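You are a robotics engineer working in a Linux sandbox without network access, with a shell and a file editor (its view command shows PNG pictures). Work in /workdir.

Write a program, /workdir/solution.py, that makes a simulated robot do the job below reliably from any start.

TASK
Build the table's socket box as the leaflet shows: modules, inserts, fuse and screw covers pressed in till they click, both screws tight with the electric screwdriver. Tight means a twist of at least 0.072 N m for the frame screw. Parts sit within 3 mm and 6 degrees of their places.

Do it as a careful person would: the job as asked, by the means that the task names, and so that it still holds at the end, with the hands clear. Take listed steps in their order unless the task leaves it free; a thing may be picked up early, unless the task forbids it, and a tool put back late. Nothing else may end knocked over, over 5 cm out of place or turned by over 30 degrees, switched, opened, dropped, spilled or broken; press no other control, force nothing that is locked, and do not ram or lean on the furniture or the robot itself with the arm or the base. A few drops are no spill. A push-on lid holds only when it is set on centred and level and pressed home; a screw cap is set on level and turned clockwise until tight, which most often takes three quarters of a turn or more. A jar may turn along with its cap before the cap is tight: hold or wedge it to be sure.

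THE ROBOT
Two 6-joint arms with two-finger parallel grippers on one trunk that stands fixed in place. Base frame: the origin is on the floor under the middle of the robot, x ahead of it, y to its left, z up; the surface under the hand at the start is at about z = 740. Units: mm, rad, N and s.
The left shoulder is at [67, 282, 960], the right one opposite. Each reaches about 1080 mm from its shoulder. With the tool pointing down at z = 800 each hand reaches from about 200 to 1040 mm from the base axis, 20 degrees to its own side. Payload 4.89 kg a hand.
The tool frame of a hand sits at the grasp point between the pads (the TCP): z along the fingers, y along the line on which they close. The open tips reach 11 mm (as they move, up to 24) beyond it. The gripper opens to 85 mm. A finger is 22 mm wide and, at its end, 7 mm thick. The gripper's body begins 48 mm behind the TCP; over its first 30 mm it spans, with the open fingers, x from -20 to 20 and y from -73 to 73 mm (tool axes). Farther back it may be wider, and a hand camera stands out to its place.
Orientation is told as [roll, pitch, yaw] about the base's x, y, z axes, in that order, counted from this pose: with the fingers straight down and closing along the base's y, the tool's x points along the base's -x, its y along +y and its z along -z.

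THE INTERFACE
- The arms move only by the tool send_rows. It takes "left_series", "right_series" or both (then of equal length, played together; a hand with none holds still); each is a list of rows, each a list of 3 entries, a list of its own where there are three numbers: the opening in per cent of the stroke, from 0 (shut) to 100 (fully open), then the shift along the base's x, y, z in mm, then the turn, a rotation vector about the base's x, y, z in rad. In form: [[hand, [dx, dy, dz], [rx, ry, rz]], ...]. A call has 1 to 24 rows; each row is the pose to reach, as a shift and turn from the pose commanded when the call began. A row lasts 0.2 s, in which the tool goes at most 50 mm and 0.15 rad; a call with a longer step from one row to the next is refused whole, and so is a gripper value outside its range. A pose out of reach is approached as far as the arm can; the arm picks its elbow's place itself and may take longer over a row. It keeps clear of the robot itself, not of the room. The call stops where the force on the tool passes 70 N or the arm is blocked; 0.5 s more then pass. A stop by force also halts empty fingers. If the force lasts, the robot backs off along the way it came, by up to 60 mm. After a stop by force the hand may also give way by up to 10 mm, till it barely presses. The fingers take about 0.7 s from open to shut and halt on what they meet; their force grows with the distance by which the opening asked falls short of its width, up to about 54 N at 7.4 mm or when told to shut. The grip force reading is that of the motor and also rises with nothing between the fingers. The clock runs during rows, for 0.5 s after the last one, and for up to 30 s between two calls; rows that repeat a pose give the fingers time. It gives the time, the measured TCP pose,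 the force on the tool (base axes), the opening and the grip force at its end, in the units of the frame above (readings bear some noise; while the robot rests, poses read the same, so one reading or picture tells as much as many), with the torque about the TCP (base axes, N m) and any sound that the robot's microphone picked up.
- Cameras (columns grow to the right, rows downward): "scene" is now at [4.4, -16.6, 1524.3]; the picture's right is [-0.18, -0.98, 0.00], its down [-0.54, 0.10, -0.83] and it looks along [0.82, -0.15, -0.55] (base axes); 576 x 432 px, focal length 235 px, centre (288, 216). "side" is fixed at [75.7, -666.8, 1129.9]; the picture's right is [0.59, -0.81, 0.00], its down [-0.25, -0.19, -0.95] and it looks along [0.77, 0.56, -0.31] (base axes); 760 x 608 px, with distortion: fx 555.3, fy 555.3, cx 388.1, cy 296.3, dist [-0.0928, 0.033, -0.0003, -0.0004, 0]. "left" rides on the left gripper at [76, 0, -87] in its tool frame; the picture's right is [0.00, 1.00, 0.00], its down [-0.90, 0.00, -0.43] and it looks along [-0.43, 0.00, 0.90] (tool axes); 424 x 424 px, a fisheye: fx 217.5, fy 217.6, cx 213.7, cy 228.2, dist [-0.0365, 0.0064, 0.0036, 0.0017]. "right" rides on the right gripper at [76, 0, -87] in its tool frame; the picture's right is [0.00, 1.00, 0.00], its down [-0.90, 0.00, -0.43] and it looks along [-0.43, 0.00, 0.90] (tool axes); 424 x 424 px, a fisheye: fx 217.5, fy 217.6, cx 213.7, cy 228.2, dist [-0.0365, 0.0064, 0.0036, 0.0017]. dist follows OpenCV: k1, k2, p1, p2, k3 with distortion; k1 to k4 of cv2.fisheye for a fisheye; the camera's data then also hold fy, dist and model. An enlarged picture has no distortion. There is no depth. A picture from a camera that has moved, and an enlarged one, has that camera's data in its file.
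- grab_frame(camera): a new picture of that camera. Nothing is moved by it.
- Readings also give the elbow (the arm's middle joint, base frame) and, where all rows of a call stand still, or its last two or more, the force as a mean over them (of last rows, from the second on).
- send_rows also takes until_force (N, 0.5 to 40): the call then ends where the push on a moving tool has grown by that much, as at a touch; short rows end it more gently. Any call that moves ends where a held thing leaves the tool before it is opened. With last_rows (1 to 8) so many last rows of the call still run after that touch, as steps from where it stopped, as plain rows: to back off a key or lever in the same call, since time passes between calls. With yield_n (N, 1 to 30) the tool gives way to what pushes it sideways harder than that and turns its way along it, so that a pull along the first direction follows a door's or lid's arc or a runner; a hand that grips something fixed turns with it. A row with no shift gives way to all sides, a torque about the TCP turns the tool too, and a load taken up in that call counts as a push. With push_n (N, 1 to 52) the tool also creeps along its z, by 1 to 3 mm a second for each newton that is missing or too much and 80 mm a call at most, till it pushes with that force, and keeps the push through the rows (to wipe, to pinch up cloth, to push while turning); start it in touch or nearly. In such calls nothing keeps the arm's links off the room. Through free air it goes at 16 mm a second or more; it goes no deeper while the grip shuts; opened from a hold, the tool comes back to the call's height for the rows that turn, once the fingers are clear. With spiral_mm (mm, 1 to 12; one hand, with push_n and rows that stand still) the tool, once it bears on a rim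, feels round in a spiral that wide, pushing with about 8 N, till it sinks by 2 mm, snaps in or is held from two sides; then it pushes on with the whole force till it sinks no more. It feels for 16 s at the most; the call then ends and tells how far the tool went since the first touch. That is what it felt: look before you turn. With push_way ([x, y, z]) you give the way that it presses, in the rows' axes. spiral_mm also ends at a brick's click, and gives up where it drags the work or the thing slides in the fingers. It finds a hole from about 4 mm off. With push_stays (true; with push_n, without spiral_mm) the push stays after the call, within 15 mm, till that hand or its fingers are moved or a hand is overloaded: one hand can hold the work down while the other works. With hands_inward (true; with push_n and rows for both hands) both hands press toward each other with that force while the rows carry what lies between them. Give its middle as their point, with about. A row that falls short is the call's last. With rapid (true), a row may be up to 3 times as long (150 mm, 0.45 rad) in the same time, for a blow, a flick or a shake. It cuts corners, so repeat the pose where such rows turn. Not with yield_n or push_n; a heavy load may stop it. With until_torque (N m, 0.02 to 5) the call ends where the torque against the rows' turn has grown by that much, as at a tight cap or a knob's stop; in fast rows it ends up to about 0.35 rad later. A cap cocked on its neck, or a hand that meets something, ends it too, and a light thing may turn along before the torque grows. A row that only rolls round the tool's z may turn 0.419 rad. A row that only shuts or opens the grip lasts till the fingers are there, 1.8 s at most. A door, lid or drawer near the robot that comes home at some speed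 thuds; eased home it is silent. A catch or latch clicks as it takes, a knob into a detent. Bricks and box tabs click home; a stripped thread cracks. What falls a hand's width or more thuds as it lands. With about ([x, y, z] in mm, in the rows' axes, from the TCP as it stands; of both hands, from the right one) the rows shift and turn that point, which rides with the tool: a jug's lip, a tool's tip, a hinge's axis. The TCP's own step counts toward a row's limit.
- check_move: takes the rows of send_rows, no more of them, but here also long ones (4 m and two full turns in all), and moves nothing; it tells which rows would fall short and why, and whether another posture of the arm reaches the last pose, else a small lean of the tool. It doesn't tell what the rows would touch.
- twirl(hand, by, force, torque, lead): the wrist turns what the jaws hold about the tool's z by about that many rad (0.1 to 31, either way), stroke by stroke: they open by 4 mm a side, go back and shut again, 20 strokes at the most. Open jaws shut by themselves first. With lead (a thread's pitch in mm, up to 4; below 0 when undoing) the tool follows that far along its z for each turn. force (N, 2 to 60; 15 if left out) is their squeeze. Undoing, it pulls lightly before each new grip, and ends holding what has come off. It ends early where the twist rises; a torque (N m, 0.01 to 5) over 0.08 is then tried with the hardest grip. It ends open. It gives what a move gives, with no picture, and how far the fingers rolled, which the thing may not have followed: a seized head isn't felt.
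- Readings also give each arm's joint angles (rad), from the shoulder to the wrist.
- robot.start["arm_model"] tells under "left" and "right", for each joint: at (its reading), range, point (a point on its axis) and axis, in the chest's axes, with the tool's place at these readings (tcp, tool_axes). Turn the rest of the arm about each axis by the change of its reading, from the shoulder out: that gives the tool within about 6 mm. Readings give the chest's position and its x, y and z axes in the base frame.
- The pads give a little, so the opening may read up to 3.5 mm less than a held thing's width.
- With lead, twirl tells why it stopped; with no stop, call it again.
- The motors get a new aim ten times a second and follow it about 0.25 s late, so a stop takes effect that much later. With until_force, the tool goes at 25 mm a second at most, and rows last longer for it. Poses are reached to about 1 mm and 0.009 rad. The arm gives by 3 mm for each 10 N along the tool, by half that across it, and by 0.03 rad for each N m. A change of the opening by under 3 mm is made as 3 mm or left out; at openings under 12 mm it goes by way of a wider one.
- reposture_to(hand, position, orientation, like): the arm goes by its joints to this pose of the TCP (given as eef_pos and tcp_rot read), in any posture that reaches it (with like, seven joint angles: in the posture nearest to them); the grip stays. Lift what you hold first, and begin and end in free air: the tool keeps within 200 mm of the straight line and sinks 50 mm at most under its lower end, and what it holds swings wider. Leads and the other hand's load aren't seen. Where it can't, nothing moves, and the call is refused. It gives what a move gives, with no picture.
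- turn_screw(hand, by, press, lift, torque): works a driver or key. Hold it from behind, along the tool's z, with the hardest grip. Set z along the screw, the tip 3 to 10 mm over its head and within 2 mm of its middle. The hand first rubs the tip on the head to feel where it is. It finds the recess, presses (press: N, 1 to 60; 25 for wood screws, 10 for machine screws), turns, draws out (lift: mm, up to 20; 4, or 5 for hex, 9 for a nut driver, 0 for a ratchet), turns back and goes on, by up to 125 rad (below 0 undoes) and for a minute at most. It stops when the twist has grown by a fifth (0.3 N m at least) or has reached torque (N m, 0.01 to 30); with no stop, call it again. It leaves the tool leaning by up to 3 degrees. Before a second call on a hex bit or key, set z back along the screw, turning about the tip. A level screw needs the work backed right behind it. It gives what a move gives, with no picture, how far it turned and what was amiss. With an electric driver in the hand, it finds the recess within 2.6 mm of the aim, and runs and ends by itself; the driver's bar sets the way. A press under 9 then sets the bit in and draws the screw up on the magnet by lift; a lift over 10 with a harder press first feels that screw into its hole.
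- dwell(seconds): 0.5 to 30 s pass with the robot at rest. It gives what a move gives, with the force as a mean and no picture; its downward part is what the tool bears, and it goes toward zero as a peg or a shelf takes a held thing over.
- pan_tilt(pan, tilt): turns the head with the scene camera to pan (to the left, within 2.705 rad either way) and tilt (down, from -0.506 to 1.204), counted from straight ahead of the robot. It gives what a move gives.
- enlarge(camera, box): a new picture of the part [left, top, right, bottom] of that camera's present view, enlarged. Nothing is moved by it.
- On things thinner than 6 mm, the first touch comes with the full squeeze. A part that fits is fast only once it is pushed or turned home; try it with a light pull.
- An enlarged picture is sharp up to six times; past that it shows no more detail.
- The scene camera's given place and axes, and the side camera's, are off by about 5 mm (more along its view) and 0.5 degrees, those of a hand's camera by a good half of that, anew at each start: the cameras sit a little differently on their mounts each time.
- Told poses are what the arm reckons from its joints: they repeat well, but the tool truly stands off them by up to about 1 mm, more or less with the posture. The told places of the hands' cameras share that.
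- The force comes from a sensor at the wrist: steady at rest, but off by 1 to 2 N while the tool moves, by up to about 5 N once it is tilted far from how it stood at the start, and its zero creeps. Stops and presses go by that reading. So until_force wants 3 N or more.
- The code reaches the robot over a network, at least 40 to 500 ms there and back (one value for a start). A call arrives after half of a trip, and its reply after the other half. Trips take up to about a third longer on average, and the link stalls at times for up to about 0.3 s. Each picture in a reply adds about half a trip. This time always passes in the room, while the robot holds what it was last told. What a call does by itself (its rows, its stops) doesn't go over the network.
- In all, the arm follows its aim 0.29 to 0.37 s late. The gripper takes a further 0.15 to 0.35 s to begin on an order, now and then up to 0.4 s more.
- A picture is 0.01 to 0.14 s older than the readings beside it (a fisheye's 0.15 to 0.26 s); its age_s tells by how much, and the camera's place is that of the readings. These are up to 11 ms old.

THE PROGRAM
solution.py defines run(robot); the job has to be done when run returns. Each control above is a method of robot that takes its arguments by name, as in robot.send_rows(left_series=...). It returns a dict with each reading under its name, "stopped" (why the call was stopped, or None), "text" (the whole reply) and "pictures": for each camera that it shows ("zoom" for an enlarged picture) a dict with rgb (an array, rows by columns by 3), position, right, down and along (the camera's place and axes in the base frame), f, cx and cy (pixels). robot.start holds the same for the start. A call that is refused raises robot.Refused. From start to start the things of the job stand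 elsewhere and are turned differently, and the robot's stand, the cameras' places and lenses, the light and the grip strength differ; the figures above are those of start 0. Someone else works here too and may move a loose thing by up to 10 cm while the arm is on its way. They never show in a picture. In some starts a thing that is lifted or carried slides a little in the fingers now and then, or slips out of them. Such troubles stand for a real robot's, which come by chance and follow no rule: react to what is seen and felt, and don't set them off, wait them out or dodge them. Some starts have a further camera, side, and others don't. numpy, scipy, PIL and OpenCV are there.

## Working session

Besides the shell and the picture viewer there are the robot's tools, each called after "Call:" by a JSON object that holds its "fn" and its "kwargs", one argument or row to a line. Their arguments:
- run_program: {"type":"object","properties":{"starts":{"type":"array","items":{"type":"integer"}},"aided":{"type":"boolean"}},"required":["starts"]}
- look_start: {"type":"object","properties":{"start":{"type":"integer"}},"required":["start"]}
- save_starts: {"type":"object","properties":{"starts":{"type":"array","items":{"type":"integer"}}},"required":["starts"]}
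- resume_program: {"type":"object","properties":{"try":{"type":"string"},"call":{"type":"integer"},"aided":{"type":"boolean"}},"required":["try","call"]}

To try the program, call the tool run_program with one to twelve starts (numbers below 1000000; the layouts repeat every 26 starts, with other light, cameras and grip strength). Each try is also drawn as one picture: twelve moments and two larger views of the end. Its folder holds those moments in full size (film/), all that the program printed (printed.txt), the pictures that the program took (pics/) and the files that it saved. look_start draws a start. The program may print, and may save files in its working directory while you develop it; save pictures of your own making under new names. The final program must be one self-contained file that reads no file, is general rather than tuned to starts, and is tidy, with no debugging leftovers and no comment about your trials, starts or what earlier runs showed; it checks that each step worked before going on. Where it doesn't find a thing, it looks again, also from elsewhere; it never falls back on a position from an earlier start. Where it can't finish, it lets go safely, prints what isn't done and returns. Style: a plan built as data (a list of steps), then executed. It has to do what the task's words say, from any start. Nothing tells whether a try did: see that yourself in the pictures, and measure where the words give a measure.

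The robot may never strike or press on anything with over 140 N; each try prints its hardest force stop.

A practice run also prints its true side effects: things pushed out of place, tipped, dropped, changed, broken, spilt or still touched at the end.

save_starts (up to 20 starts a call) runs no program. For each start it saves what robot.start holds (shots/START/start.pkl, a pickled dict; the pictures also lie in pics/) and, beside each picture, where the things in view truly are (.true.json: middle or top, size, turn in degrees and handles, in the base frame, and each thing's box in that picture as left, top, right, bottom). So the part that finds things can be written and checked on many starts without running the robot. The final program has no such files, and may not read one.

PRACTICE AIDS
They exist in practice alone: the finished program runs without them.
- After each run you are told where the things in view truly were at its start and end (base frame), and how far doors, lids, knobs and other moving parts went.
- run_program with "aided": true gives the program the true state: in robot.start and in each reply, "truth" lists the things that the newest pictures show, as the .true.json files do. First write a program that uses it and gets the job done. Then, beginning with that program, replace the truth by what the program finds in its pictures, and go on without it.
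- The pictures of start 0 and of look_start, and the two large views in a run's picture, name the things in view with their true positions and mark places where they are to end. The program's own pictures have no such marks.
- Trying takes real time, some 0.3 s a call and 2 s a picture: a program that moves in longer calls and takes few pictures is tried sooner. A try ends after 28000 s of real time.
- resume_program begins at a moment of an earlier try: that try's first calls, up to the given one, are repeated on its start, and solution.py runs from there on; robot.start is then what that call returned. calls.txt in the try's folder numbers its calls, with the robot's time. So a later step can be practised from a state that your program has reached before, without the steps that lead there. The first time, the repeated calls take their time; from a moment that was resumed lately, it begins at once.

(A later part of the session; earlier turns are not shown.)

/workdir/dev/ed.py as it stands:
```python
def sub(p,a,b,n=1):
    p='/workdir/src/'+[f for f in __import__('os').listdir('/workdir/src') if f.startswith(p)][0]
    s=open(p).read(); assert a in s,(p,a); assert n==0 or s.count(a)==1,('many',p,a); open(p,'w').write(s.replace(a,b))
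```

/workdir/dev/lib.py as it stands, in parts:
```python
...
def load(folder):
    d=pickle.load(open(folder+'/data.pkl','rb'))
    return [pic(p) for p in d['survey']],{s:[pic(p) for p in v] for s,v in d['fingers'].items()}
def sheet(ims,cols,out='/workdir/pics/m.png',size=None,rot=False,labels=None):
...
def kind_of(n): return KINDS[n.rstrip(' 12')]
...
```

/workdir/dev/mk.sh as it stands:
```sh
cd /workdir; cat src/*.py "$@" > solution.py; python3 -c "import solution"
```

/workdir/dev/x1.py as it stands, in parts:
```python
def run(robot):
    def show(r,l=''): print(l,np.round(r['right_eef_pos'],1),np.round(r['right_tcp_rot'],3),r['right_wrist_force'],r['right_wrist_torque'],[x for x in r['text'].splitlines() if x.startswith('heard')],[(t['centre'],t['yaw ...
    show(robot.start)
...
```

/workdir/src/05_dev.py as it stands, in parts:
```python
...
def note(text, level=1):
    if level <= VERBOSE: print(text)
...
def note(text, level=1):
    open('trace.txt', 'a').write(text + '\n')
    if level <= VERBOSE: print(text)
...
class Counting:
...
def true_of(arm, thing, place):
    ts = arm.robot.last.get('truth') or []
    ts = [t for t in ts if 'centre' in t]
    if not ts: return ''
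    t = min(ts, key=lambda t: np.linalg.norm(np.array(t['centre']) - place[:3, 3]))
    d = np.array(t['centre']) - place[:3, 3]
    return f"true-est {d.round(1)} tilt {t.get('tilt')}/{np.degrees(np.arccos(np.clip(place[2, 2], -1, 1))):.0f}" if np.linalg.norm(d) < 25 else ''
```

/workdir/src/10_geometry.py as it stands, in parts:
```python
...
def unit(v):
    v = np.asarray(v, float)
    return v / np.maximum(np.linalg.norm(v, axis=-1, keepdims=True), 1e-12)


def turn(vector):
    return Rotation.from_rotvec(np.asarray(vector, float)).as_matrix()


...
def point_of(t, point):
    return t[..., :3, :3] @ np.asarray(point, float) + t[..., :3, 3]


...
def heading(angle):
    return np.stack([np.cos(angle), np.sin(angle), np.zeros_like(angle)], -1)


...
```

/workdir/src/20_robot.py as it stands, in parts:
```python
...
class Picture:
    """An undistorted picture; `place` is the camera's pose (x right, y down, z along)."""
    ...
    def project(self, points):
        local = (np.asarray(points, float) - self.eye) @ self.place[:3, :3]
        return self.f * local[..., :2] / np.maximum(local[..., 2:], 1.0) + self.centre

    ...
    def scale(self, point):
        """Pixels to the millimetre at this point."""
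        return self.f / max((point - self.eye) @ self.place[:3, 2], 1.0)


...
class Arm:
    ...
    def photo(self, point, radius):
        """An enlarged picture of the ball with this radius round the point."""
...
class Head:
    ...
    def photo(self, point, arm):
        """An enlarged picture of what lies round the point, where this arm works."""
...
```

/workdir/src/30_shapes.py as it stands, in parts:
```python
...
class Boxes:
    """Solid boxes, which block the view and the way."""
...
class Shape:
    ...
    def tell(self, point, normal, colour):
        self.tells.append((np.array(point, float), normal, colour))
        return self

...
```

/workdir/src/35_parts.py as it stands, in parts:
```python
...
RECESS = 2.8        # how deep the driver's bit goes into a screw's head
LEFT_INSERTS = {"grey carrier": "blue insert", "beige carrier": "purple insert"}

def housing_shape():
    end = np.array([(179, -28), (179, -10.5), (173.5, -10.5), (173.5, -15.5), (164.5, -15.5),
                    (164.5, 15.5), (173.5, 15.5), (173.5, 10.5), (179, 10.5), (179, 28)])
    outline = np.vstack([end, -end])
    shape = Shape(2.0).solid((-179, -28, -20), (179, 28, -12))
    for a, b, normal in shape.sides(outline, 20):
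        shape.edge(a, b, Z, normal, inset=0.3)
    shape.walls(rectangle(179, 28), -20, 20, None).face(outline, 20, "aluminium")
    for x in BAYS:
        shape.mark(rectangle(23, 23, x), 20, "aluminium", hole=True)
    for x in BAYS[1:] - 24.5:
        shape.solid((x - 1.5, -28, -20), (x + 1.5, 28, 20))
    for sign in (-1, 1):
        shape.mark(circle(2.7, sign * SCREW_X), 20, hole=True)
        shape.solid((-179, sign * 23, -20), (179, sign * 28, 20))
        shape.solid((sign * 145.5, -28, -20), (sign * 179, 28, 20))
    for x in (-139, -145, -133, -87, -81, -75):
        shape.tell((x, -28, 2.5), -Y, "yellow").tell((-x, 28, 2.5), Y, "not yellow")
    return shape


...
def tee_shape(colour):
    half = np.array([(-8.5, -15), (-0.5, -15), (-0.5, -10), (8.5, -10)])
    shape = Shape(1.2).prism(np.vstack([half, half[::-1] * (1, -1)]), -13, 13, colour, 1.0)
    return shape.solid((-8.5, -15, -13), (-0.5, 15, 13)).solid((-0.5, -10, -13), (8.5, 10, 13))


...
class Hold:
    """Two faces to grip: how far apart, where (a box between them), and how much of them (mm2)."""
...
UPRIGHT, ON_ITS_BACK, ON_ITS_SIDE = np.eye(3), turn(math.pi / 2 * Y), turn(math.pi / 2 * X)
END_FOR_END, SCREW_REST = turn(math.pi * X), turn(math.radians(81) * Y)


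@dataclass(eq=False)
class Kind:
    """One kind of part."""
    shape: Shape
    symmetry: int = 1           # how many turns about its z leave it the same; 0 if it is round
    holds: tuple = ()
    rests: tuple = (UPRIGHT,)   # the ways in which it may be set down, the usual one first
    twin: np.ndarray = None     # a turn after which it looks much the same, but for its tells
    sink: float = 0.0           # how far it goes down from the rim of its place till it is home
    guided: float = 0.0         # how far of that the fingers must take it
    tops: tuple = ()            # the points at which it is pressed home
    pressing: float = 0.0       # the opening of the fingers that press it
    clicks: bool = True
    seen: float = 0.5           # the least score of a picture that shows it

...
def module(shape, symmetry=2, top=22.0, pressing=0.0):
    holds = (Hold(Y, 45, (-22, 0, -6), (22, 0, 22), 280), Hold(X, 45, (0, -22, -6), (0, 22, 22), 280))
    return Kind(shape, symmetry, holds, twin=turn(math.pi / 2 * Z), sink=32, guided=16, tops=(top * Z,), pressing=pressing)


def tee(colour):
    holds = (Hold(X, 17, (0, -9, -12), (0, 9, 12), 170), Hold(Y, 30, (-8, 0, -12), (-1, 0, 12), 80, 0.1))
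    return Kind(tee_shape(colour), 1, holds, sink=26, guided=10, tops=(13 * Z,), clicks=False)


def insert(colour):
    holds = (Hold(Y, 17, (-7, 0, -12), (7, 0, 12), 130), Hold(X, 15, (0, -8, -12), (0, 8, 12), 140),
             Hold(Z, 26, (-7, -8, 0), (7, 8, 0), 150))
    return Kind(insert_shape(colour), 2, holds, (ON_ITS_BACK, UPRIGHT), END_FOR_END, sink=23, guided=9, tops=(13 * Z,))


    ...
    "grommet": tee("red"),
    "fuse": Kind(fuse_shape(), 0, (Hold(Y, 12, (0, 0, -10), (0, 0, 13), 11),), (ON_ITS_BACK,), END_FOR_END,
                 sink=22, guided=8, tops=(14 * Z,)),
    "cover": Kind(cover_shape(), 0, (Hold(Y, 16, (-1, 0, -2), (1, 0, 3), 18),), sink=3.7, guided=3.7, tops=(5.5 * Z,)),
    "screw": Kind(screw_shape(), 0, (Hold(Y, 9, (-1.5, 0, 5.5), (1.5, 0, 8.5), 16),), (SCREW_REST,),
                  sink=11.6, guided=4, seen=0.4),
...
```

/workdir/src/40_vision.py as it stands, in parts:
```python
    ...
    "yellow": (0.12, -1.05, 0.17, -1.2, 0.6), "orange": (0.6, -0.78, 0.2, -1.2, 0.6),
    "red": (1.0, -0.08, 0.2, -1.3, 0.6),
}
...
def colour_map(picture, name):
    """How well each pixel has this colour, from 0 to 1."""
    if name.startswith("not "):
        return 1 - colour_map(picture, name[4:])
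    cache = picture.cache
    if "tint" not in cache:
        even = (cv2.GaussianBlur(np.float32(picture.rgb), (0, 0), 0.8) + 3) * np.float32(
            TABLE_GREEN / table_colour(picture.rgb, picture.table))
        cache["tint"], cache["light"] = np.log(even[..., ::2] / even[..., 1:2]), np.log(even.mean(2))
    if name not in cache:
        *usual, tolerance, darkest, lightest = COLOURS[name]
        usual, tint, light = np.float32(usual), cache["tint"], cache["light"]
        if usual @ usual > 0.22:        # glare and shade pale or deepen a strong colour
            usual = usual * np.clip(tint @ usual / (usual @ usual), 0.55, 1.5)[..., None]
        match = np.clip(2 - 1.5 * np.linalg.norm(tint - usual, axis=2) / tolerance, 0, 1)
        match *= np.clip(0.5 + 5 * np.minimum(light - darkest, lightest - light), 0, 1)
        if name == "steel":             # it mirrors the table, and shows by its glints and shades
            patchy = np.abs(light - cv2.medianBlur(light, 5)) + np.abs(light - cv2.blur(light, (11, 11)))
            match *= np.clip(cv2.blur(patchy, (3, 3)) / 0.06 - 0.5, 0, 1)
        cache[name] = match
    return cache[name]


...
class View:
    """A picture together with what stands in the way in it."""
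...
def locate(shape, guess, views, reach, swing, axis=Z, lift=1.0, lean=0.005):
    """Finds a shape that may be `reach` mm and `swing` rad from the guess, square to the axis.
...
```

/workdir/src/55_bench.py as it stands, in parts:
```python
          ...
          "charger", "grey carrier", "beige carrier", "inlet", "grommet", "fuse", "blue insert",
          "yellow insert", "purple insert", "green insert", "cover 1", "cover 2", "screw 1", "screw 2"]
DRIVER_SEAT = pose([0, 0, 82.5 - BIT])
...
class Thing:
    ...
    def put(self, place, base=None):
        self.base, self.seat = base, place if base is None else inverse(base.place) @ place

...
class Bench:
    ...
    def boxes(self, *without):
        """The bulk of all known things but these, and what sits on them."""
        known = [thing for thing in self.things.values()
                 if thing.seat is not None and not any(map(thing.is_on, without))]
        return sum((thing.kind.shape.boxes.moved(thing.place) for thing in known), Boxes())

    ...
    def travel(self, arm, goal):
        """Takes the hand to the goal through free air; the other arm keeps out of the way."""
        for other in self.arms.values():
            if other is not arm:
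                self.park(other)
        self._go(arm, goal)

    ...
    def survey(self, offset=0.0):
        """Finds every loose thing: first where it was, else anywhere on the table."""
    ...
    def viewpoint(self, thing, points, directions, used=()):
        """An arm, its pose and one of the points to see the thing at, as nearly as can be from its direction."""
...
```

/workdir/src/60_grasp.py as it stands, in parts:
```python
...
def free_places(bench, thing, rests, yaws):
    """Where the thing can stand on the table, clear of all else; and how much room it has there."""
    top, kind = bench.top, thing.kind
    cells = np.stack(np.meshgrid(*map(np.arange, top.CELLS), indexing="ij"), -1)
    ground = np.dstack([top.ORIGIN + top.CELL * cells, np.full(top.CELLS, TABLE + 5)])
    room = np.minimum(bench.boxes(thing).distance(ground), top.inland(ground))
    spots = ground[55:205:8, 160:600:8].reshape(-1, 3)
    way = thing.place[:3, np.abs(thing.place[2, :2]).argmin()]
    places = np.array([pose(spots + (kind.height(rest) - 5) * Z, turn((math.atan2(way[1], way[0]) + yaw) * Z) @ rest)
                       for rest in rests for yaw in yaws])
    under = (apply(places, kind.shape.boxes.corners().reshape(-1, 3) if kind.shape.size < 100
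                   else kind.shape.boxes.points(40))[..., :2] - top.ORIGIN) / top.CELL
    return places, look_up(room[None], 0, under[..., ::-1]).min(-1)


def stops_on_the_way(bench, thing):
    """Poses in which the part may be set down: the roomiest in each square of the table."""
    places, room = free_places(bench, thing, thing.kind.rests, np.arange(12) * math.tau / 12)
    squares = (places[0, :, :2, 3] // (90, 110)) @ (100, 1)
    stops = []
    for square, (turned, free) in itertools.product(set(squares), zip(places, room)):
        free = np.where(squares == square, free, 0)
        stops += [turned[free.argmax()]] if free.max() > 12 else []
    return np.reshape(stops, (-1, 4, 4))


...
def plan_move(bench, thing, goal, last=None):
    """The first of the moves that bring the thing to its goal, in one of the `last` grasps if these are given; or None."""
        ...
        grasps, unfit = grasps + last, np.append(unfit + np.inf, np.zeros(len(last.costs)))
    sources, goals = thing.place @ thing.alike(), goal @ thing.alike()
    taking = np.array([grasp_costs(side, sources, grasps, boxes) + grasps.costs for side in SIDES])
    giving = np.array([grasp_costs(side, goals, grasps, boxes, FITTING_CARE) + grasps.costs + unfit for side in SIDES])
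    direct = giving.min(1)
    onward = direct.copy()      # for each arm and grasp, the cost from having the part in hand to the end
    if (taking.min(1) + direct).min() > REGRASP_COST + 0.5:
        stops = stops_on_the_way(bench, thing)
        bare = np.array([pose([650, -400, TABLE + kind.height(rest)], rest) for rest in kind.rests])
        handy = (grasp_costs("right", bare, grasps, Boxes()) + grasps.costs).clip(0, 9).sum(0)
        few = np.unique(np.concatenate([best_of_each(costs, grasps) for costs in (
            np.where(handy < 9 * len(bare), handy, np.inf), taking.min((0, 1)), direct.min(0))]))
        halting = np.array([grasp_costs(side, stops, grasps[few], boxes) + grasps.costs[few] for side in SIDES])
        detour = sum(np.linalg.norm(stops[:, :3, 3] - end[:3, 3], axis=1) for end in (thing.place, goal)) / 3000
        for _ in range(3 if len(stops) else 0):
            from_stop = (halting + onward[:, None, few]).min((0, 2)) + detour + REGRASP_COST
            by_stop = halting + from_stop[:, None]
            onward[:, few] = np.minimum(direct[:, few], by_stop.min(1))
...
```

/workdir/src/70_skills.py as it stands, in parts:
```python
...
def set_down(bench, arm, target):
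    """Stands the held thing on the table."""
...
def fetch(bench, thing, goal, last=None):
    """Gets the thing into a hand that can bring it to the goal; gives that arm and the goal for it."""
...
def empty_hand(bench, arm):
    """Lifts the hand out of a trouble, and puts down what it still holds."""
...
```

View /workdir/pics/m.png

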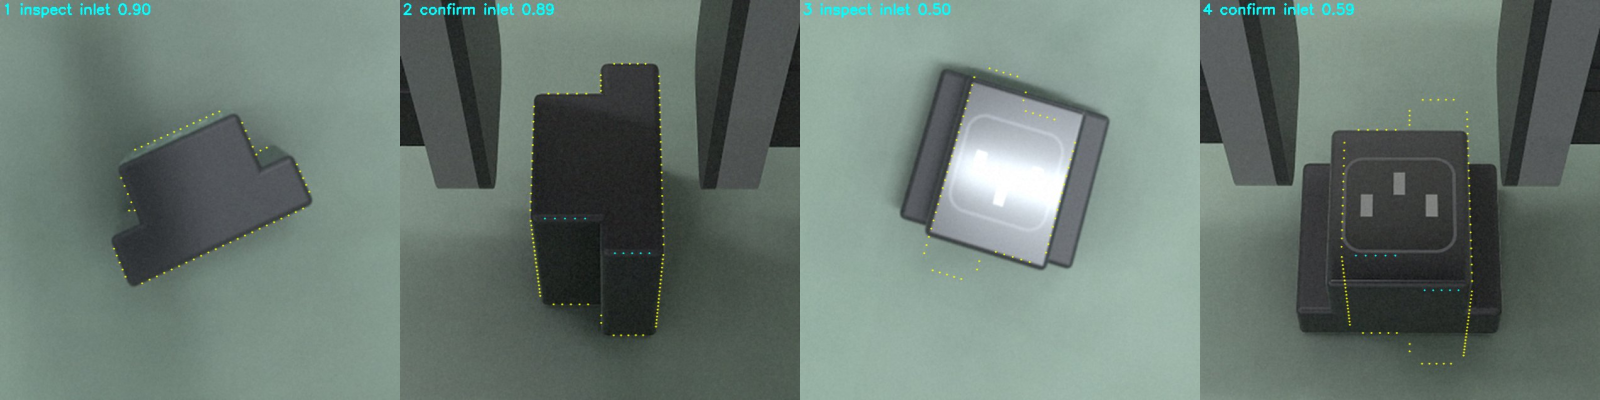

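```bash
cd /workdir && cat > /tmp/e.py <<'EOF'
exec(open('/workdir/dev/ed.py').read())
sub('40','''"red": (1.0, -0.08, 0.2, -1.3, 0.6),''','''"red": (1.0, -0.08, 0.2, -1.3, 0.6), "label": (0.13, -1.4, 0.4, -2.0, 1.0),''')
sub('40','0.55, 1.5)[..., None]','0.55, 2.0)[..., None]')
sub('35','''-Y, "yellow").tell((-x, 28, 2.5), Y, "not yellow")''','''-Y, "label").tell((-x, 28, 2.5), Y, "not label")''')
sub('60','ground[55:205:8, 160:600:8]','ground[55:240:8, 160:600:8]')
sub('35','''END_FOR_END, SCREW_REST = turn(math.pi * X), turn(math.radians(81) * Y)
''','''END_FOR_END, SCREW_REST = turn(math.pi * X), turn(math.radians(81) * Y)
ANY_SIDE = (UPRIGHT, ON_ITS_BACK, ON_ITS_SIDE, END_FOR_END, ON_ITS_BACK.T, ON_ITS_SIDE.T)
''')
sub('35','''rests: tuple = (UPRIGHT,)   # the ways in which it may be set down, the usual one first''','''rests: tuple = (UPRIGHT,)   # the ways in which it may lie, the usual one first''')
sub('35','''    holds = (Hold(Y, 45, (-22, 0, -6), (22, 0, 22), 280), Hold(X, 45, (0, -22, -6), (0, 22, 22), 280))
    return Kind(shape, symmetry, holds, twin=turn(math.pi / 2 * Z), sink=32, guided=16, tops=(top * Z,), pressing=pressing)''',
'''    holds = (Hold(Y, 45, (-22, 0, -6), (22, 0, 22), 280), Hold(X, 45, (0, -22, -6), (0, 22, 22), 280),
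             Hold(Y, 44, (-20, 0, -20), (20, 0, 6), 280, 0.2), Hold(X, 44, (0, -20, -20), (0, 20, 6), 280, 0.2))
    return Kind(shape, symmetry, holds, ANY_SIDE[:8 - 2 * symmetry], turn(math.pi / 2 * Z),
                sink=32, guided=16, tops=(top * Z,), pressing=pressing)''')
sub('35','''Hold(Y, 30, (-8, 0, -12), (-1, 0, 12), 80, 0.1))
    return Kind(tee_shape(colour), 1, holds, sink=26''','''Hold(Y, 30, (-8, 0, -12), (-1, 0, 12), 80, 0.1),
             Hold(Y, 20, (1, 0, -12), (8, 0, 12), 80, 0.2), Hold(Z, 26, (-8, -9, 0), (8, 9, 0), 170, 0.1))
    aslant = (ON_ITS_SIDE @ turn(-0.507 * Z), ON_ITS_SIDE.T @ turn(0.507 * Z))
    return Kind(tee_shape(colour), 1, holds, ANY_SIDE + aslant, sink=26''')
sub('35','(ON_ITS_BACK, UPRIGHT), END_FOR_END, sink=23','(ON_ITS_BACK, UPRIGHT, ON_ITS_SIDE, END_FOR_END), END_FOR_END,\n                sink=23')
sub('35','11),), (ON_ITS_BACK,), END_FOR_END,','11),), (ON_ITS_BACK, END_FOR_END), END_FOR_END,')
sub('35','''18),), sink=3.7''','''18),), (UPRIGHT, ON_ITS_BACK, END_FOR_END),
                  sink=3.7''')
sub('35','(SCREW_REST,),','(SCREW_REST, END_FOR_END),')
sub('60','''    places, room = free_places(bench, thing, thing.kind.rests, np.arange(12) * math.tau / 12)''','''    places, room = free_places(bench, thing, better_rests(thing), np.arange(12) * math.tau / 12)''')
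sub('60','''def stops_on_the_way(bench, thing):''','''def better_rests(thing):
    """The ways in which the thing may be set down, so that it is no farther from upright than now."""
    rests = thing.kind.rests
    return [rest for rest in rests if rest is rests[0] or rest[2, 2] > max(thing.place[2, 2] - 0.8, -0.5)]


def stops_on_the_way(bench, thing):''')
sub('60','for rest in kind.rests])\n        handy','for rest in better_rests(thing)])\n        handy')
EOF
python3 /tmp/e.py && cat > dev/e14.py <<'EOF'
import pickle, time
VERBOSE=0
SETS={4:['inlet','blue insert','cover 1'],8:['switch','screw 1'],9:['mains 1','fuse','green insert'],10:['charger','yellow insert'],14:['grey carrier','purple insert','cover 2'],15:['grommet','beige carrier']}
def run(robot):
    import os,re
    b=Bench(Counting(robot)); b.survey()
    p=np.round(robot.start['right_eef_pos'],1)
    lay=[k for k in SETS if np.allclose(pickle.load(open(f'/workdir/shots/{k}/start.pkl','rb'))['right_eef_pos'],p,atol=0.5)][0]
    out=[]; old=b.inspect
    def look(thing,direction,radius):
        arm,tool,point=b.viewpoint(thing,[point_of(thing.place,thing.kind.shape.middle)],[direction]); b.travel(arm,tool)
        return arm,View(arm.photo(point,radius),b.boxes(thing))
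    def quick(thing):
        arm,v=look(thing,unit(Z-0.3*X),thing.kind.shape.size/2+12)
        place,score=locate(thing.kind.shape,thing.place,[v],6,0.2); thing.put(place)
        note(f'quick {thing.name} {score:.2f} {true_of(arm,thing,place)}')
    for name in SETS[lay]:
        t=b[name]; old(t); b.inspect=quick
        rests=list(enumerate(t.kind.rests))
        for k,rest in sorted(rests,key=lambda r:(r[0]>0,-round(r[1][2,2]))):
            try:
                if k:
                    places,room=free_places(b,t,[rest],np.arange(6)*math.tau/6+0.3)
                    cost=np.linalg.norm(places[...,:2,3]-[740,math.copysign(330,t.place[1,3])],axis=-1)+10*np.maximum(60-room,0)
                    goals=[pl[c.argmin()] for pl,c in zip(places,cost)]
                    t0=time.process_time()
                    global better_rests
                    better_rests=lambda thing:[r for r in thing.kind.rests[:5] if r[2,2]>-0.5]
                    moves=[plan_move(b,t,g) for g in goals[:3]]
                    i=min(range(3),key=lambda i:moves[i].cost if moves[i] else 99)
                    note(f'plan time {(time.process_time()-t0)/3:.1f}')
                    set_down(b,*fetch(b,t,goals[i]))
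                way=t.place[:3,np.abs(t.place[2,:3]).argmin()]; a0=math.atan2(way[1],way[0]); views=[]
                for d in [Z]+[unit(Z+heading(a0+j*math.pi/2)) for j in range(4)]:
                    arm,v=look(t,d,t.kind.shape.size/2+22); p=v.picture
                    views.append(dict(picture=dict(rgb=p.rgb,place=p.place,f=p.f,centre=p.centre,tool=p.tool,opening=p.opening,table=p.table),blockers=(v.blockers.poses,v.blockers.halves)))
                tr=true_of(arm,t,t.place); print(name,k,tr)
                out.append((name,k,t.place,views,tr)); pickle.dump(out,open('rests.pkl','wb'))
            except Trouble as e:
                print(name,k,e)
                try:
                    for a in b.arms.values(): empty_hand(b,a)
                except Trouble as e: print(e); return
                if t.seat is None: break
EOF
sh dev/mk.sh dev/e14.py
```

```text
(no output)
```

Call:
{"fn": "run_program", "kwargs": {
  "starts": [4,8,9,10,14,15],
  "aided": true
}}

```text
start 4: the program ran to its end; ended at 1001 s after 380 calls; force stops 0; side effects: none; picture: runs/046_start4/film.png
truly, at the start (base frame, mm): socket box housing middle [831.0, -35.0, 760.0], turned -89.0 degrees; power inlet middle [713.0, -422.0, 753.0], turned 106.0 degrees; cable grommet middle [1006.0, -28.0, 753.0], turned -12.0 degrees; trim frame middle [702.0, 71.0, 745.0], turned -82.0 degrees; switch module middle [950.0, 147.0, 763.0], turned -178.0 degrees; mains module middle [775.0, 350.0, 762.0], turned 153.0 degrees; mains module middle [906.0, 387.0, 762.0], turned -160.0 degrees; charger module middle [986.0, 373.0, 762.0], turned -88.0 degrees; grey jack carrier middle [857.0, 206.0, 762.0], turned 28.0 degrees; beige jack carrier middle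 [969.0, 241.0, 762.0], turned -8.0 degrees; blue network insert middle [734.0, -493.0, 747.0], turned 10.0 degrees; yellow network insert middle [664.0, -450.0, 747.0], turned 174.0 degrees; purple video insert middle [888.0, -422.0, 747.0], turned 175.0 degrees; green audio insert middle [767.0, -425.0, 747.0], turned -169.0 degrees; fuse carrier middle [652.0, -293.0, 746.0], turned 151.0 degrees; frame screw middle [897.0, -124.0, 744.0], turned 178.0 degrees
truly, at the end (base frame, mm): socket box housing middle [831.0, -35.0, 760.0], turned -89.0 degrees; power inlet middle [742.0, -217.0, 748.0], turned -77.0 degrees; cable grommet middle [1006.0, -28.0, 753.0], turned -12.0 degrees; trim frame middle [702.0, 71.0, 745.0], turned -82.0 degrees; switch module middle [950.0, 147.0, 763.0], turned -178.0 degrees; mains module middle [775.0, 350.0, 762.0], turned 153.0 degrees; mains module middle [906.0, 387.0, 762.0], turned -160.0 degrees; charger module middle [986.0, 373.0, 762.0], turned -88.0 degrees; grey jack carrier middle [857.0, 206.0, 762.0], turned 28.0 degrees; beige jack carrier middle [969.0, 241.0, 762.0], turned -8.0 degrees; blue network insert middle [701.0, -200.0, 748.0], turned 45.0 degrees; yellow network insert middle [664.0, -450.0, 747.0], turned 174.0 degrees; purple video insert middle [888.0, -422.0, 747.0], turned 175.0 degrees; green audio insert middle [767.0, -425.0, 747.0], turned -169.0 degrees; fuse carrier middle [652.0, -293.0, 746.0], turned 151.0 degrees; frame screw middle [897.0, -124.0, 744.0], turned 178.0 degrees
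inlet 0 true-est [1.2 0.6 1.4] tilt 0/1
inlet 1 true-est [-0.8  0.7 -0.5] tilt 90/90
inlet 2 true-est [-0.1 -0.8  0. ] tilt 90/90
inlet 4 true-est [-1.   0.8 -0.5] tilt 90/90
inlet 5 true-est [ 0.8 -0.5 -0. ] tilt 90/90
inlet 6 the right arm did not get through (stopped in row 3 (right hand): the held thing left the tool; the commanded pose is now the measured one)
blue insert 0 true-est [1.  0.5 0.2] tilt 90/90
blue insert 1 true-est [ 0.6 -0.5 -0. ] tilt 0/0
blue insert 2 the left arm did not get through (stopped in row 2 (left hand): the force on the tool changed by as much as was asked; the commanded pose now lies on the row's line, as far along as the tool got)
blue insert 3 the fingers did not get down to the blue insert
cover 1 0 
cover 1 1 no hand gets at the cover 1
cover 1 2 no hand gets at the cover 1

start 8: the program ran to its end; ended at 766 s after 333 calls; force stops 0; side effects: none; picture: runs/046_start8/film.png
truly, at the start (base frame, mm): socket box housing middle [782.0, 17.0, 760.0], turned 78.0 degrees; power inlet middle [735.0, -316.0, 753.0], turned 14.0 degrees; cable grommet middle [910.0, -397.0, 753.0], turned -100.0 degrees; trim frame middle [655.0, 40.0, 745.0], turned -85.0 degrees; switch module middle [852.0, 258.0, 763.0], turned -145.0 degrees; mains module middle [693.0, 500.0, 762.0], turned 21.0 degrees; mains module middle [870.0, 498.0, 762.0], turned 80.0 degrees; charger module middle [799.0, 396.0, 762.0], turned 11.0 degrees; grey jack carrier middle [925.0, 311.0, 762.0], turned -89.0 degrees; beige jack carrier middle [748.0, 273.0, 762.0], turned -45.0 degrees; blue network insert middle [886.0, -103.0, 747.0], turned -162.0 degrees; yellow network insert middle [760.0, -422.0, 747.0], turned 97.0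 degrees; purple video insert middle [674.0, -425.0, 747.0], turned -173.0 degrees; green audio insert middle [769.0, -265.0, 747.0], turned 12.0 degrees; fuse carrier middle [977.0, -184.0, 746.0], turned -165.0 degrees; screw cover middle [758.0, -218.0, 745.0], turned -6.0 degrees
truly, at the end (base frame, mm): socket box housing middle [782.0, 17.0, 760.0], turned 78.0 degrees; power inlet middle [735.0, -316.0, 753.0], turned 14.0 degrees; cable grommet middle [910.0, -397.0, 753.0], turned -100.0 degrees; trim frame middle [655.0, 40.0, 745.0], turned -85.0 degrees; switch module middle [700.0, 363.0, 763.0], turned 121.0 degrees; mains module middle [693.0, 500.0, 762.0], turned 21.0 degrees; mains module middle [870.0, 498.0, 762.0], turned 80.0 degrees; charger module middle [799.0, 396.0, 762.0], turned 11.0 degrees; grey jack carrier middle [925.0, 311.0, 762.0], turned -89.0 degrees; beige jack carrier middle [748.0, 273.0, 762.0], turned -45.0 degrees; blue network insert middle [886.0, -103.0, 747.0], turned -162.0 degrees; yellow network insert middle [760.0, -422.0, 747.0], turned 97.0 degrees; purple video insert middle [674.0, -425.0, 747.0], turned -173.0 degrees; green audio insert middle [769.0, -265.0, 747.0], turned 12.0 degrees; fuse carrier middle [977.0, -184.0, 746.0], turned -165.0 degrees; frame screw middle [898.0, 45.0, 743.0], turned 123.0 degrees
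switch 0 true-est [ 0.4 -0.3  1.4] tilt 0/1
switch 1 true-est [-1.1 -2.  -0.5] tilt 90/90
switch 2 true-est [-1.3 -2.  -0.5] tilt 90/90
switch 4 true-est [-2.2  0.2 -0.5] tilt 90/90
switch 5 true-est [-1.  -1.  -0.5] tilt 90/90
switch 3 true-est [-2.4  2.8 -2. ] tilt 173/180
screw 1 0 true-est [-0.1 -0.2 -0.9] tilt 81/81
screw 1 1 no hand gets at the screw 1

start 9: the program ran to its end; ended at 819 s after 356 calls; force stops 0; side effects: none; picture: runs/046_start9/film.png
truly, at the start (base frame, mm): socket box housing middle [830.0, 100.0, 760.0], turned -90.0 degrees; power inlet middle [900.0, -25.0, 753.0], turned 106.0 degrees; cable grommet middle [683.0, -248.0, 753.0], turned -3.0 degrees; trim frame middle [710.0, 100.0, 745.0], turned -90.0 degrees; switch module middle [766.0, 374.0, 763.0], turned 75.0 degrees; mains module middle [945.0, 163.0, 762.0], turned 178.0 degrees; mains module middle [1033.0, 467.0, 762.0], turned 101.0 degrees; charger module middle [931.0, 34.0, 762.0], turned 171.0 degrees; grey jack carrier middle [672.0, 426.0, 762.0], turned 96.0 degrees; beige jack carrier middle [665.0, 342.0, 762.0], turned -14.0 degrees; blue network insert middle [691.0, -322.0, 747.0], turned -101.0 degrees; yellow network insert middle [754.0, -224.0, 747.0], turned -178.0 degrees; purple video insert middle [680.0, -127.0, 747.0], turned 170.0 degrees; green audio insert middle [875.0, -320.0, 747.0], turned 24.0 degrees; fuse carrier middle [643.0, -174.0, 746.0], turned -149.0 degrees; frame screw middle [624.0, -226.0, 743.0], turned 157.0 degrees
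truly, at the end (base frame, mm): 
mains 1 0 true-est [-0.  -0.9  0. ] tilt 0/0
mains 1 1 true-est [ 0.1  0.1 -0.5] tilt 90/90
mains 1 2 true-est [-0.2  0.7 -0.5] tilt 90/90
mains 1 3 
fuse 0 true-est [0.4 0.6 0.3] tilt 90/90
fuse 1 the right arm did not get through (stopped in row 18 (right hand): the held thing left the tool; the commanded pose is now the measured one)
green insert 0 true-est [0.8 0.8 0.1] tilt 90/90
green insert 1 true-est [-0.2 -1.1 -0. ] tilt 0/0
green insert 2 true-est [-2.3 -1.1 -0.5] tilt 90/90
green insert 3

start 10: the program ran to its end; ended at 678 s after 294 calls; force stops 0; side effects: none; picture: runs/046_start10/film.png
truly, at the start (base frame, mm): socket box housing middle [868.0, -61.0, 760.0], turned -107.0 degrees; power inlet middle [677.0, -366.0, 753.0], turned 74.0 degrees; cable grommet middle [765.0, -387.0, 753.0], turned -14.0 degrees; trim frame middle [710.0, -50.0, 745.0], turned -90.0 degrees; switch module middle [676.0, 417.0, 763.0], turned 154.0 degrees; mains module middle [797.0, 247.0, 762.0], turned 100.0 degrees; mains module middle [840.0, 403.0, 762.0], turned -117.0 degrees; charger module middle [876.0, 285.0, 762.0], turned 56.0 degrees; grey jack carrier middle [678.0, 284.0, 762.0], turned 29.0 degrees; beige jack carrier middle [823.0, 168.0, 762.0], turned -112.0 degrees; blue network insert middle [756.0, -457.0, 747.0], turned 135.0 degrees; yellow network insert middle [764.0, -91.0, 747.0], turned 80.0 degrees; purple video insert middle [688.0, -295.0, 747.0], turned -53.0 degrees; green audio insert middle [681.0, -463.0, 747.0], turned 9.0 degrees; fuse carrier middle [862.0, -438.0, 746.0], turned 128.0 degrees; frame screw middle [722.0, -353.0, 744.0], turned 41.0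 degrees
truly, at the end (base frame, mm): socket box housing middle [868.0, -61.0, 760.0], turned -107.0 degrees; power inlet middle [677.0, -366.0, 753.0], turned 74.0 degrees; cable grommet middle [765.0, -387.0, 753.0], turned -14.0 degrees; trim frame middle [709.0, -50.0, 745.0], turned -90.0 degrees; switch module middle [676.0, 417.0, 763.0], turned 154.0 degrees; mains module middle [797.0, 247.0, 762.0], turned 100.0 degrees; mains module middle [840.0, 403.0, 762.0], turned -117.0 degrees; charger module middle [909.0, 296.0, 762.0], turned -102.0 degrees; grey jack carrier middle [678.0, 284.0, 762.0], turned 29.0 degrees; beige jack carrier middle [751.0, 196.0, 762.0], turned -109.0 degrees; blue network insert middle [756.0, -457.0, 747.0], turned 135.0 degrees; yellow network insert middle [926.0, -232.0, 753.0], turned -108.0 degrees; purple video insert middle [688.0, -295.0, 747.0], turned -53.0 degrees; green audio insert middle [681.0, -463.0, 747.0], turned 9.0 degrees; fuse carrier middle [862.0, -438.0, 746.0], turned 128.0 degrees; frame screw middle [722.0, -353.0, 744.0], turned 41.0 degrees
charger 0 true-est [ 0.2 -1.2  1.7] tilt 0/0
charger 1 true-est [-0.3 -1.1 -0.5] tilt 90/90
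charger 2 true-est [-0.5 -0.9 -0.5] tilt 90/90
charger 3 true-est [-1.1  0.  -0. ] tilt 180/180
yellow insert 0 true-est [-1.  -0.9 -0.4] tilt 90/90
yellow insert 1 true-est [-0.2  0.1 -0. ] tilt 0/0
yellow insert 2 true-est [ 0.9  0.4 -0.5] tilt 90/90
yellow insert 3 true-est [-0.3 -0.1 -0. ] tilt 180/180

start 14: the program ran to its end; ended at 842 s after 375 calls; force stops 0; side effects: none; picture: runs/046_start14/film.png
truly, at the start (base frame, mm): socket box housing middle [815.0, -22.0, 760.0], turned 91.0 degrees; power inlet middle [648.0, -281.0, 753.0], turned -176.0 degrees; cable grommet middle [643.0, -394.0, 753.0], turned 153.0 degrees; trim frame middle [731.0, -16.0, 745.0], turned -89.0 degrees; switch module middle [939.0, 121.0, 763.0], turned 86.0 degrees; mains module middle [782.0, 239.0, 762.0], turned 102.0 degrees; mains module middle [878.0, 367.0, 762.0], turned 45.0 degrees; charger module middle [712.0, 442.0, 762.0], turned -115.0 degrees; grey jack carrier middle [853.0, 267.0, 762.0], turned 21.0 degrees; beige jack carrier middle [765.0, 366.0, 762.0], turned -110.0 degrees; blue network insert middle [901.0, -424.0, 747.0], turned 54.0 degrees; yellow network insert middle [879.0, 52.0, 747.0], turned -144.0 degrees; purple video insert middle [948.0, -77.0, 747.0], turned -130.0 degrees; green audio insert middle [880.0, -102.0, 747.0], turned -132.0 degrees; fuse carrier middle [651.0, -158.0, 746.0], turned 29.0 degrees; frame screw middle [642.0, -117.0, 743.0], turned -145.0 degrees
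truly, at the end (base frame, mm): socket box housing middle [815.0, -22.0, 760.0], turned 91.0 degrees; power inlet middle [648.0, -281.0, 753.0], turned -176.0 degrees; cable grommet middle [643.0, -394.0, 753.0], turned 153.0 degrees; trim frame middle [731.0, -16.0, 745.0], turned -89.0 degrees; switch module middle [939.0, 121.0, 763.0], turned 86.0 degrees; mains module middle [782.0, 239.0, 762.0], turned 102.0 degrees; mains module middle [878.0, 367.0, 762.0], turned 45.0 degrees; charger module middle [712.0, 442.0, 762.0], turned -115.0 degrees; grey jack carrier middle [893.0, 248.0, 762.0], turned -107.0 degrees; beige jack carrier middle [765.0, 366.0, 762.0], turned -110.0 degrees; blue network insert middle [901.0, -424.0, 747.0], turned 54.0 degrees; yellow network insert middle [879.0, 52.0, 747.0], turned -144.0 degrees; purple video insert middle [734.0, -328.0, 753.0], turned -79.0 degrees; green audio insert middle [880.0, -102.0, 747.0], turned -132.0 degrees; fuse carrier middle [651.0, -158.0, 746.0], turned 29.0 degrees; frame screw middle [642.0, -117.0, 743.0], turned -145.0 degrees
grey carrier 0 true-est [ 0.5 -0.5  0.8] tilt 0/1
grey carrier 1 true-est [-0.3  0.  -0.5] tilt 90/90
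grey carrier 2 true-est [-0.3 -0.1 -0.5] tilt 90/90
grey carrier 3 true-est [-0.7 -0.1 -0. ] tilt 180/180
purple insert 0 true-est [ 1.3  0.7 -0.9] tilt 90/90
purple insert 1 true-est [-0.6 -0.2 -0. ] tilt 0/0
purple insert 2 true-est [-2.6  0.4 -0.5] tilt 90/90
purple insert 3 true-est [ 0.3  0.4 -0. ] tilt 180/180
cover 2 0 
cover 2 1 no hand gets at the cover 2
cover 2 2 no hand gets at the cover 2

start 15: the program ran to its end; ended at 1099 s after 430 calls; force stops 0; side effects: none; picture: runs/046_start15/film.png
truly, at the start (base frame, mm): socket box housing middle [812.0, 65.0, 760.0], turned 91.0 degrees; power inlet middle [645.0, 38.0, 753.0], turned 109.0 degrees; cable grommet middle [728.0, -328.0, 753.0], turned 150.0 degrees; trim frame middle [731.0, 39.0, 745.0], turned -91.0 degrees; switch module middle [946.0, 483.0, 763.0], turned 102.0 degrees; mains module middle [920.0, 213.0, 762.0], turned -165.0 degrees; mains module middle [921.0, 356.0, 762.0], turned 6.0 degrees; charger module middle [842.0, 387.0, 762.0], turned -12.0 degrees; grey jack carrier middle [731.0, 455.0, 762.0], turned 103.0 degrees; beige jack carrier middle [747.0, 304.0, 762.0], turned 5.0 degrees; blue network insert middle [685.0, -188.0, 747.0], turned 44.0 degrees; yellow network insert middle [931.0, 2.0, 747.0], turned 18.0 degrees; purple video insert middle [902.0, -55.0, 747.0], turned 54.0 degrees; green audio insert middle [732.0, -235.0, 747.0], turned 158.0 degrees; fuse carrier middle [877.0, -379.0, 746.0], turned -52.0 degrees; frame screw middle [867.0, -462.0, 743.0], turned -119.0 degrees
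truly, at the end (base frame, mm): 
grommet 0 true-est [-1.6  0.1 -0. ] tilt 0/0
grommet 1 true-est [ 0.  -0.6 -0.5] tilt 90/90
grommet 2 true-est [-1.9 23.6 -7. ] tilt 90/90
grommet 4 true-est [6.2 2.9 6.5] tilt 90/90
grommet 5 the grommet is not where it was
grommet 6 true-est [-4.2  1.7 -4.9] tilt 90/90
grommet 7 true-est [-15.2   0.9  -4.9] tilt 90/90
grommet 3 the grommet is not where it was
beige carrier 0 true-est [-0.2 -0.4  1.3] tilt 0/0
beige carrier 1 true-est [-0.3  0.  -0.5] tilt 90/90
beige carrier 2 true-est [-0.5 -0.6 -0.5] tilt 90/90
beige carrier 3
```

```bash
cd /workdir && cat >> dev/lib.py <<'EOF'
def rests_data():
    out=[]
    for f in sorted(glob.glob('/workdir/runs/04[6-9]*/rests.pkl')):
        for name,k,place,views,tr in pickle.load(open(f,'rb')):
            vs=[]
            for d in views:
                v=View(Picture(**d['picture'])); v.blockers=Boxes(*d['blockers']); vs.append(v)
            out.append((name,k,place,vs,tr))
    return out
def crop(v,place,r=22,size=200):
    q=v.picture.project(place[:3,3]); s=v.picture.scale(place[:3,3])*r
    M=np.array([[size/2/s,0,size/2-q[0]*size/2/s],[0,size/2/s,size/2-q[1]*size/2/s]])
    return cv2.warpAffine((255*(v.picture.rgb/255.)**0.75).astype('u1'),M,(size,size),flags=cv2.INTER_CUBIC)
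EOF
cat > /tmp/t.py <<'EOF'
exec(open('/workdir/dev/lib.py').read())
D=rests_data(); ims=[];labs=[]
for name,k,place,vs,tr in D:
    if (name,k) in [('inlet',0),('grommet',0),('blue insert',1),('yellow insert',1),('purple insert',1),('green insert',1),('grommet',2),('inlet',4),('green insert',3),('mains 1',1),('mains 1',3),('switch',3),('beige carrier',1),('charger',3)]:
        for v in vs: ims.append(crop(v,place,kind_of(name).shape.size/2+3,160)); labs.append(f'{name} {k}')
sheet(ims,10,rot=True,labels=labs)
EOF
python3 /tmp/t.py; grep -n -B4 -A1 'left the tool' runs/046_start4/trace.txt runs/046_start9/trace.txt | cut -c16-200
```

```text
/trace.txt-221-      r n1 d[0. 0. 0.] at [ 712.1 -207.   765.1] err [ 0.09 -0.12 -0.27] [-0. -0. -1.] F[ 1. -1.  3.] w25.7   
/trace.txt-222-  take: width 25.7 force [ 1. -1.  3.] seat [ 0.7  0.1 -0.3]
/trace.txt-223-      r n3 d[ 0.  0. 10.] at [ 712.1 -206.4  775.6] err [0.06 0.52 0.32] [-0. -0. -0.] F[ 1. -1.  1.] w25.7   
/trace.txt-224-      r n12 d[-3.   4.3 25. ] at [ 708.4 -202.4  800.8] err [-0.64  0.07  0.44] [1. 3. 0.] F[ 1. -0.  0.] w25.7   
/trace.txt:225:      r n3 d[ -0.2   0.5 -17. ] at [ 708.8 -202.   783.3] err [ 0.11 -0.02 -0.12] [ 1. -4.  3.] F[ 1. -0.  1.] w0.0 {'until_force': 9} stopped in row 3 (right hand): the 
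/trace.txt-226-      r n1 d[0. 0. 0.] at [ 708.8 -202.   783.3] err [0. 0. 0.] [-0.  0.  0.] F[ 1. -0.  1.] w0.0   

/trace.txt-202-      r n2 d[0.3 0.2 0.5] at [ 633.7 -180.4  766.1] err [ 0.59 -0.35 -0.68] [ 2.  1. -4.] F[-0.  1. -0.] w20.4   
/trace.txt-203-      r n1 d[0. 0. 0.] at [ 633.7 -180.4  766.2] err [ 0.3  -0.17 -0.24] [ 1.  0. -2.] F[-0.  1.  0.] w11.9   
/trace.txt-204-  take: width 11.9 force [-0.  1.  0.] seat [ 0.   0.6 -0.7]
/trace.txt-205-      r n3 d[ 0.  0. 10.] at [ 633.6 -180.2  776.3] err [ 0.1   0.08 -0.06] [ 1.  0. -1.] F[0. 0. 0.] w11.9   
/trace.txt:206:      r n20 d[ 140.8 -162.    43.7] at [ 750.  -313.7  820.7] err [-24.37  28.51   0.65] [   9. -316.   89.] F[-0.  2.  2.] w0.0  stopped in row 18 (right hand): the held
/trace.txt-207-      r n1 d[0. 0. 0.] at [ 750.  -313.7  820.5] err [ 0.   0.  -0.2] [ 1. -1. -0.] F[-1.  1.  2.] w0.0   
```

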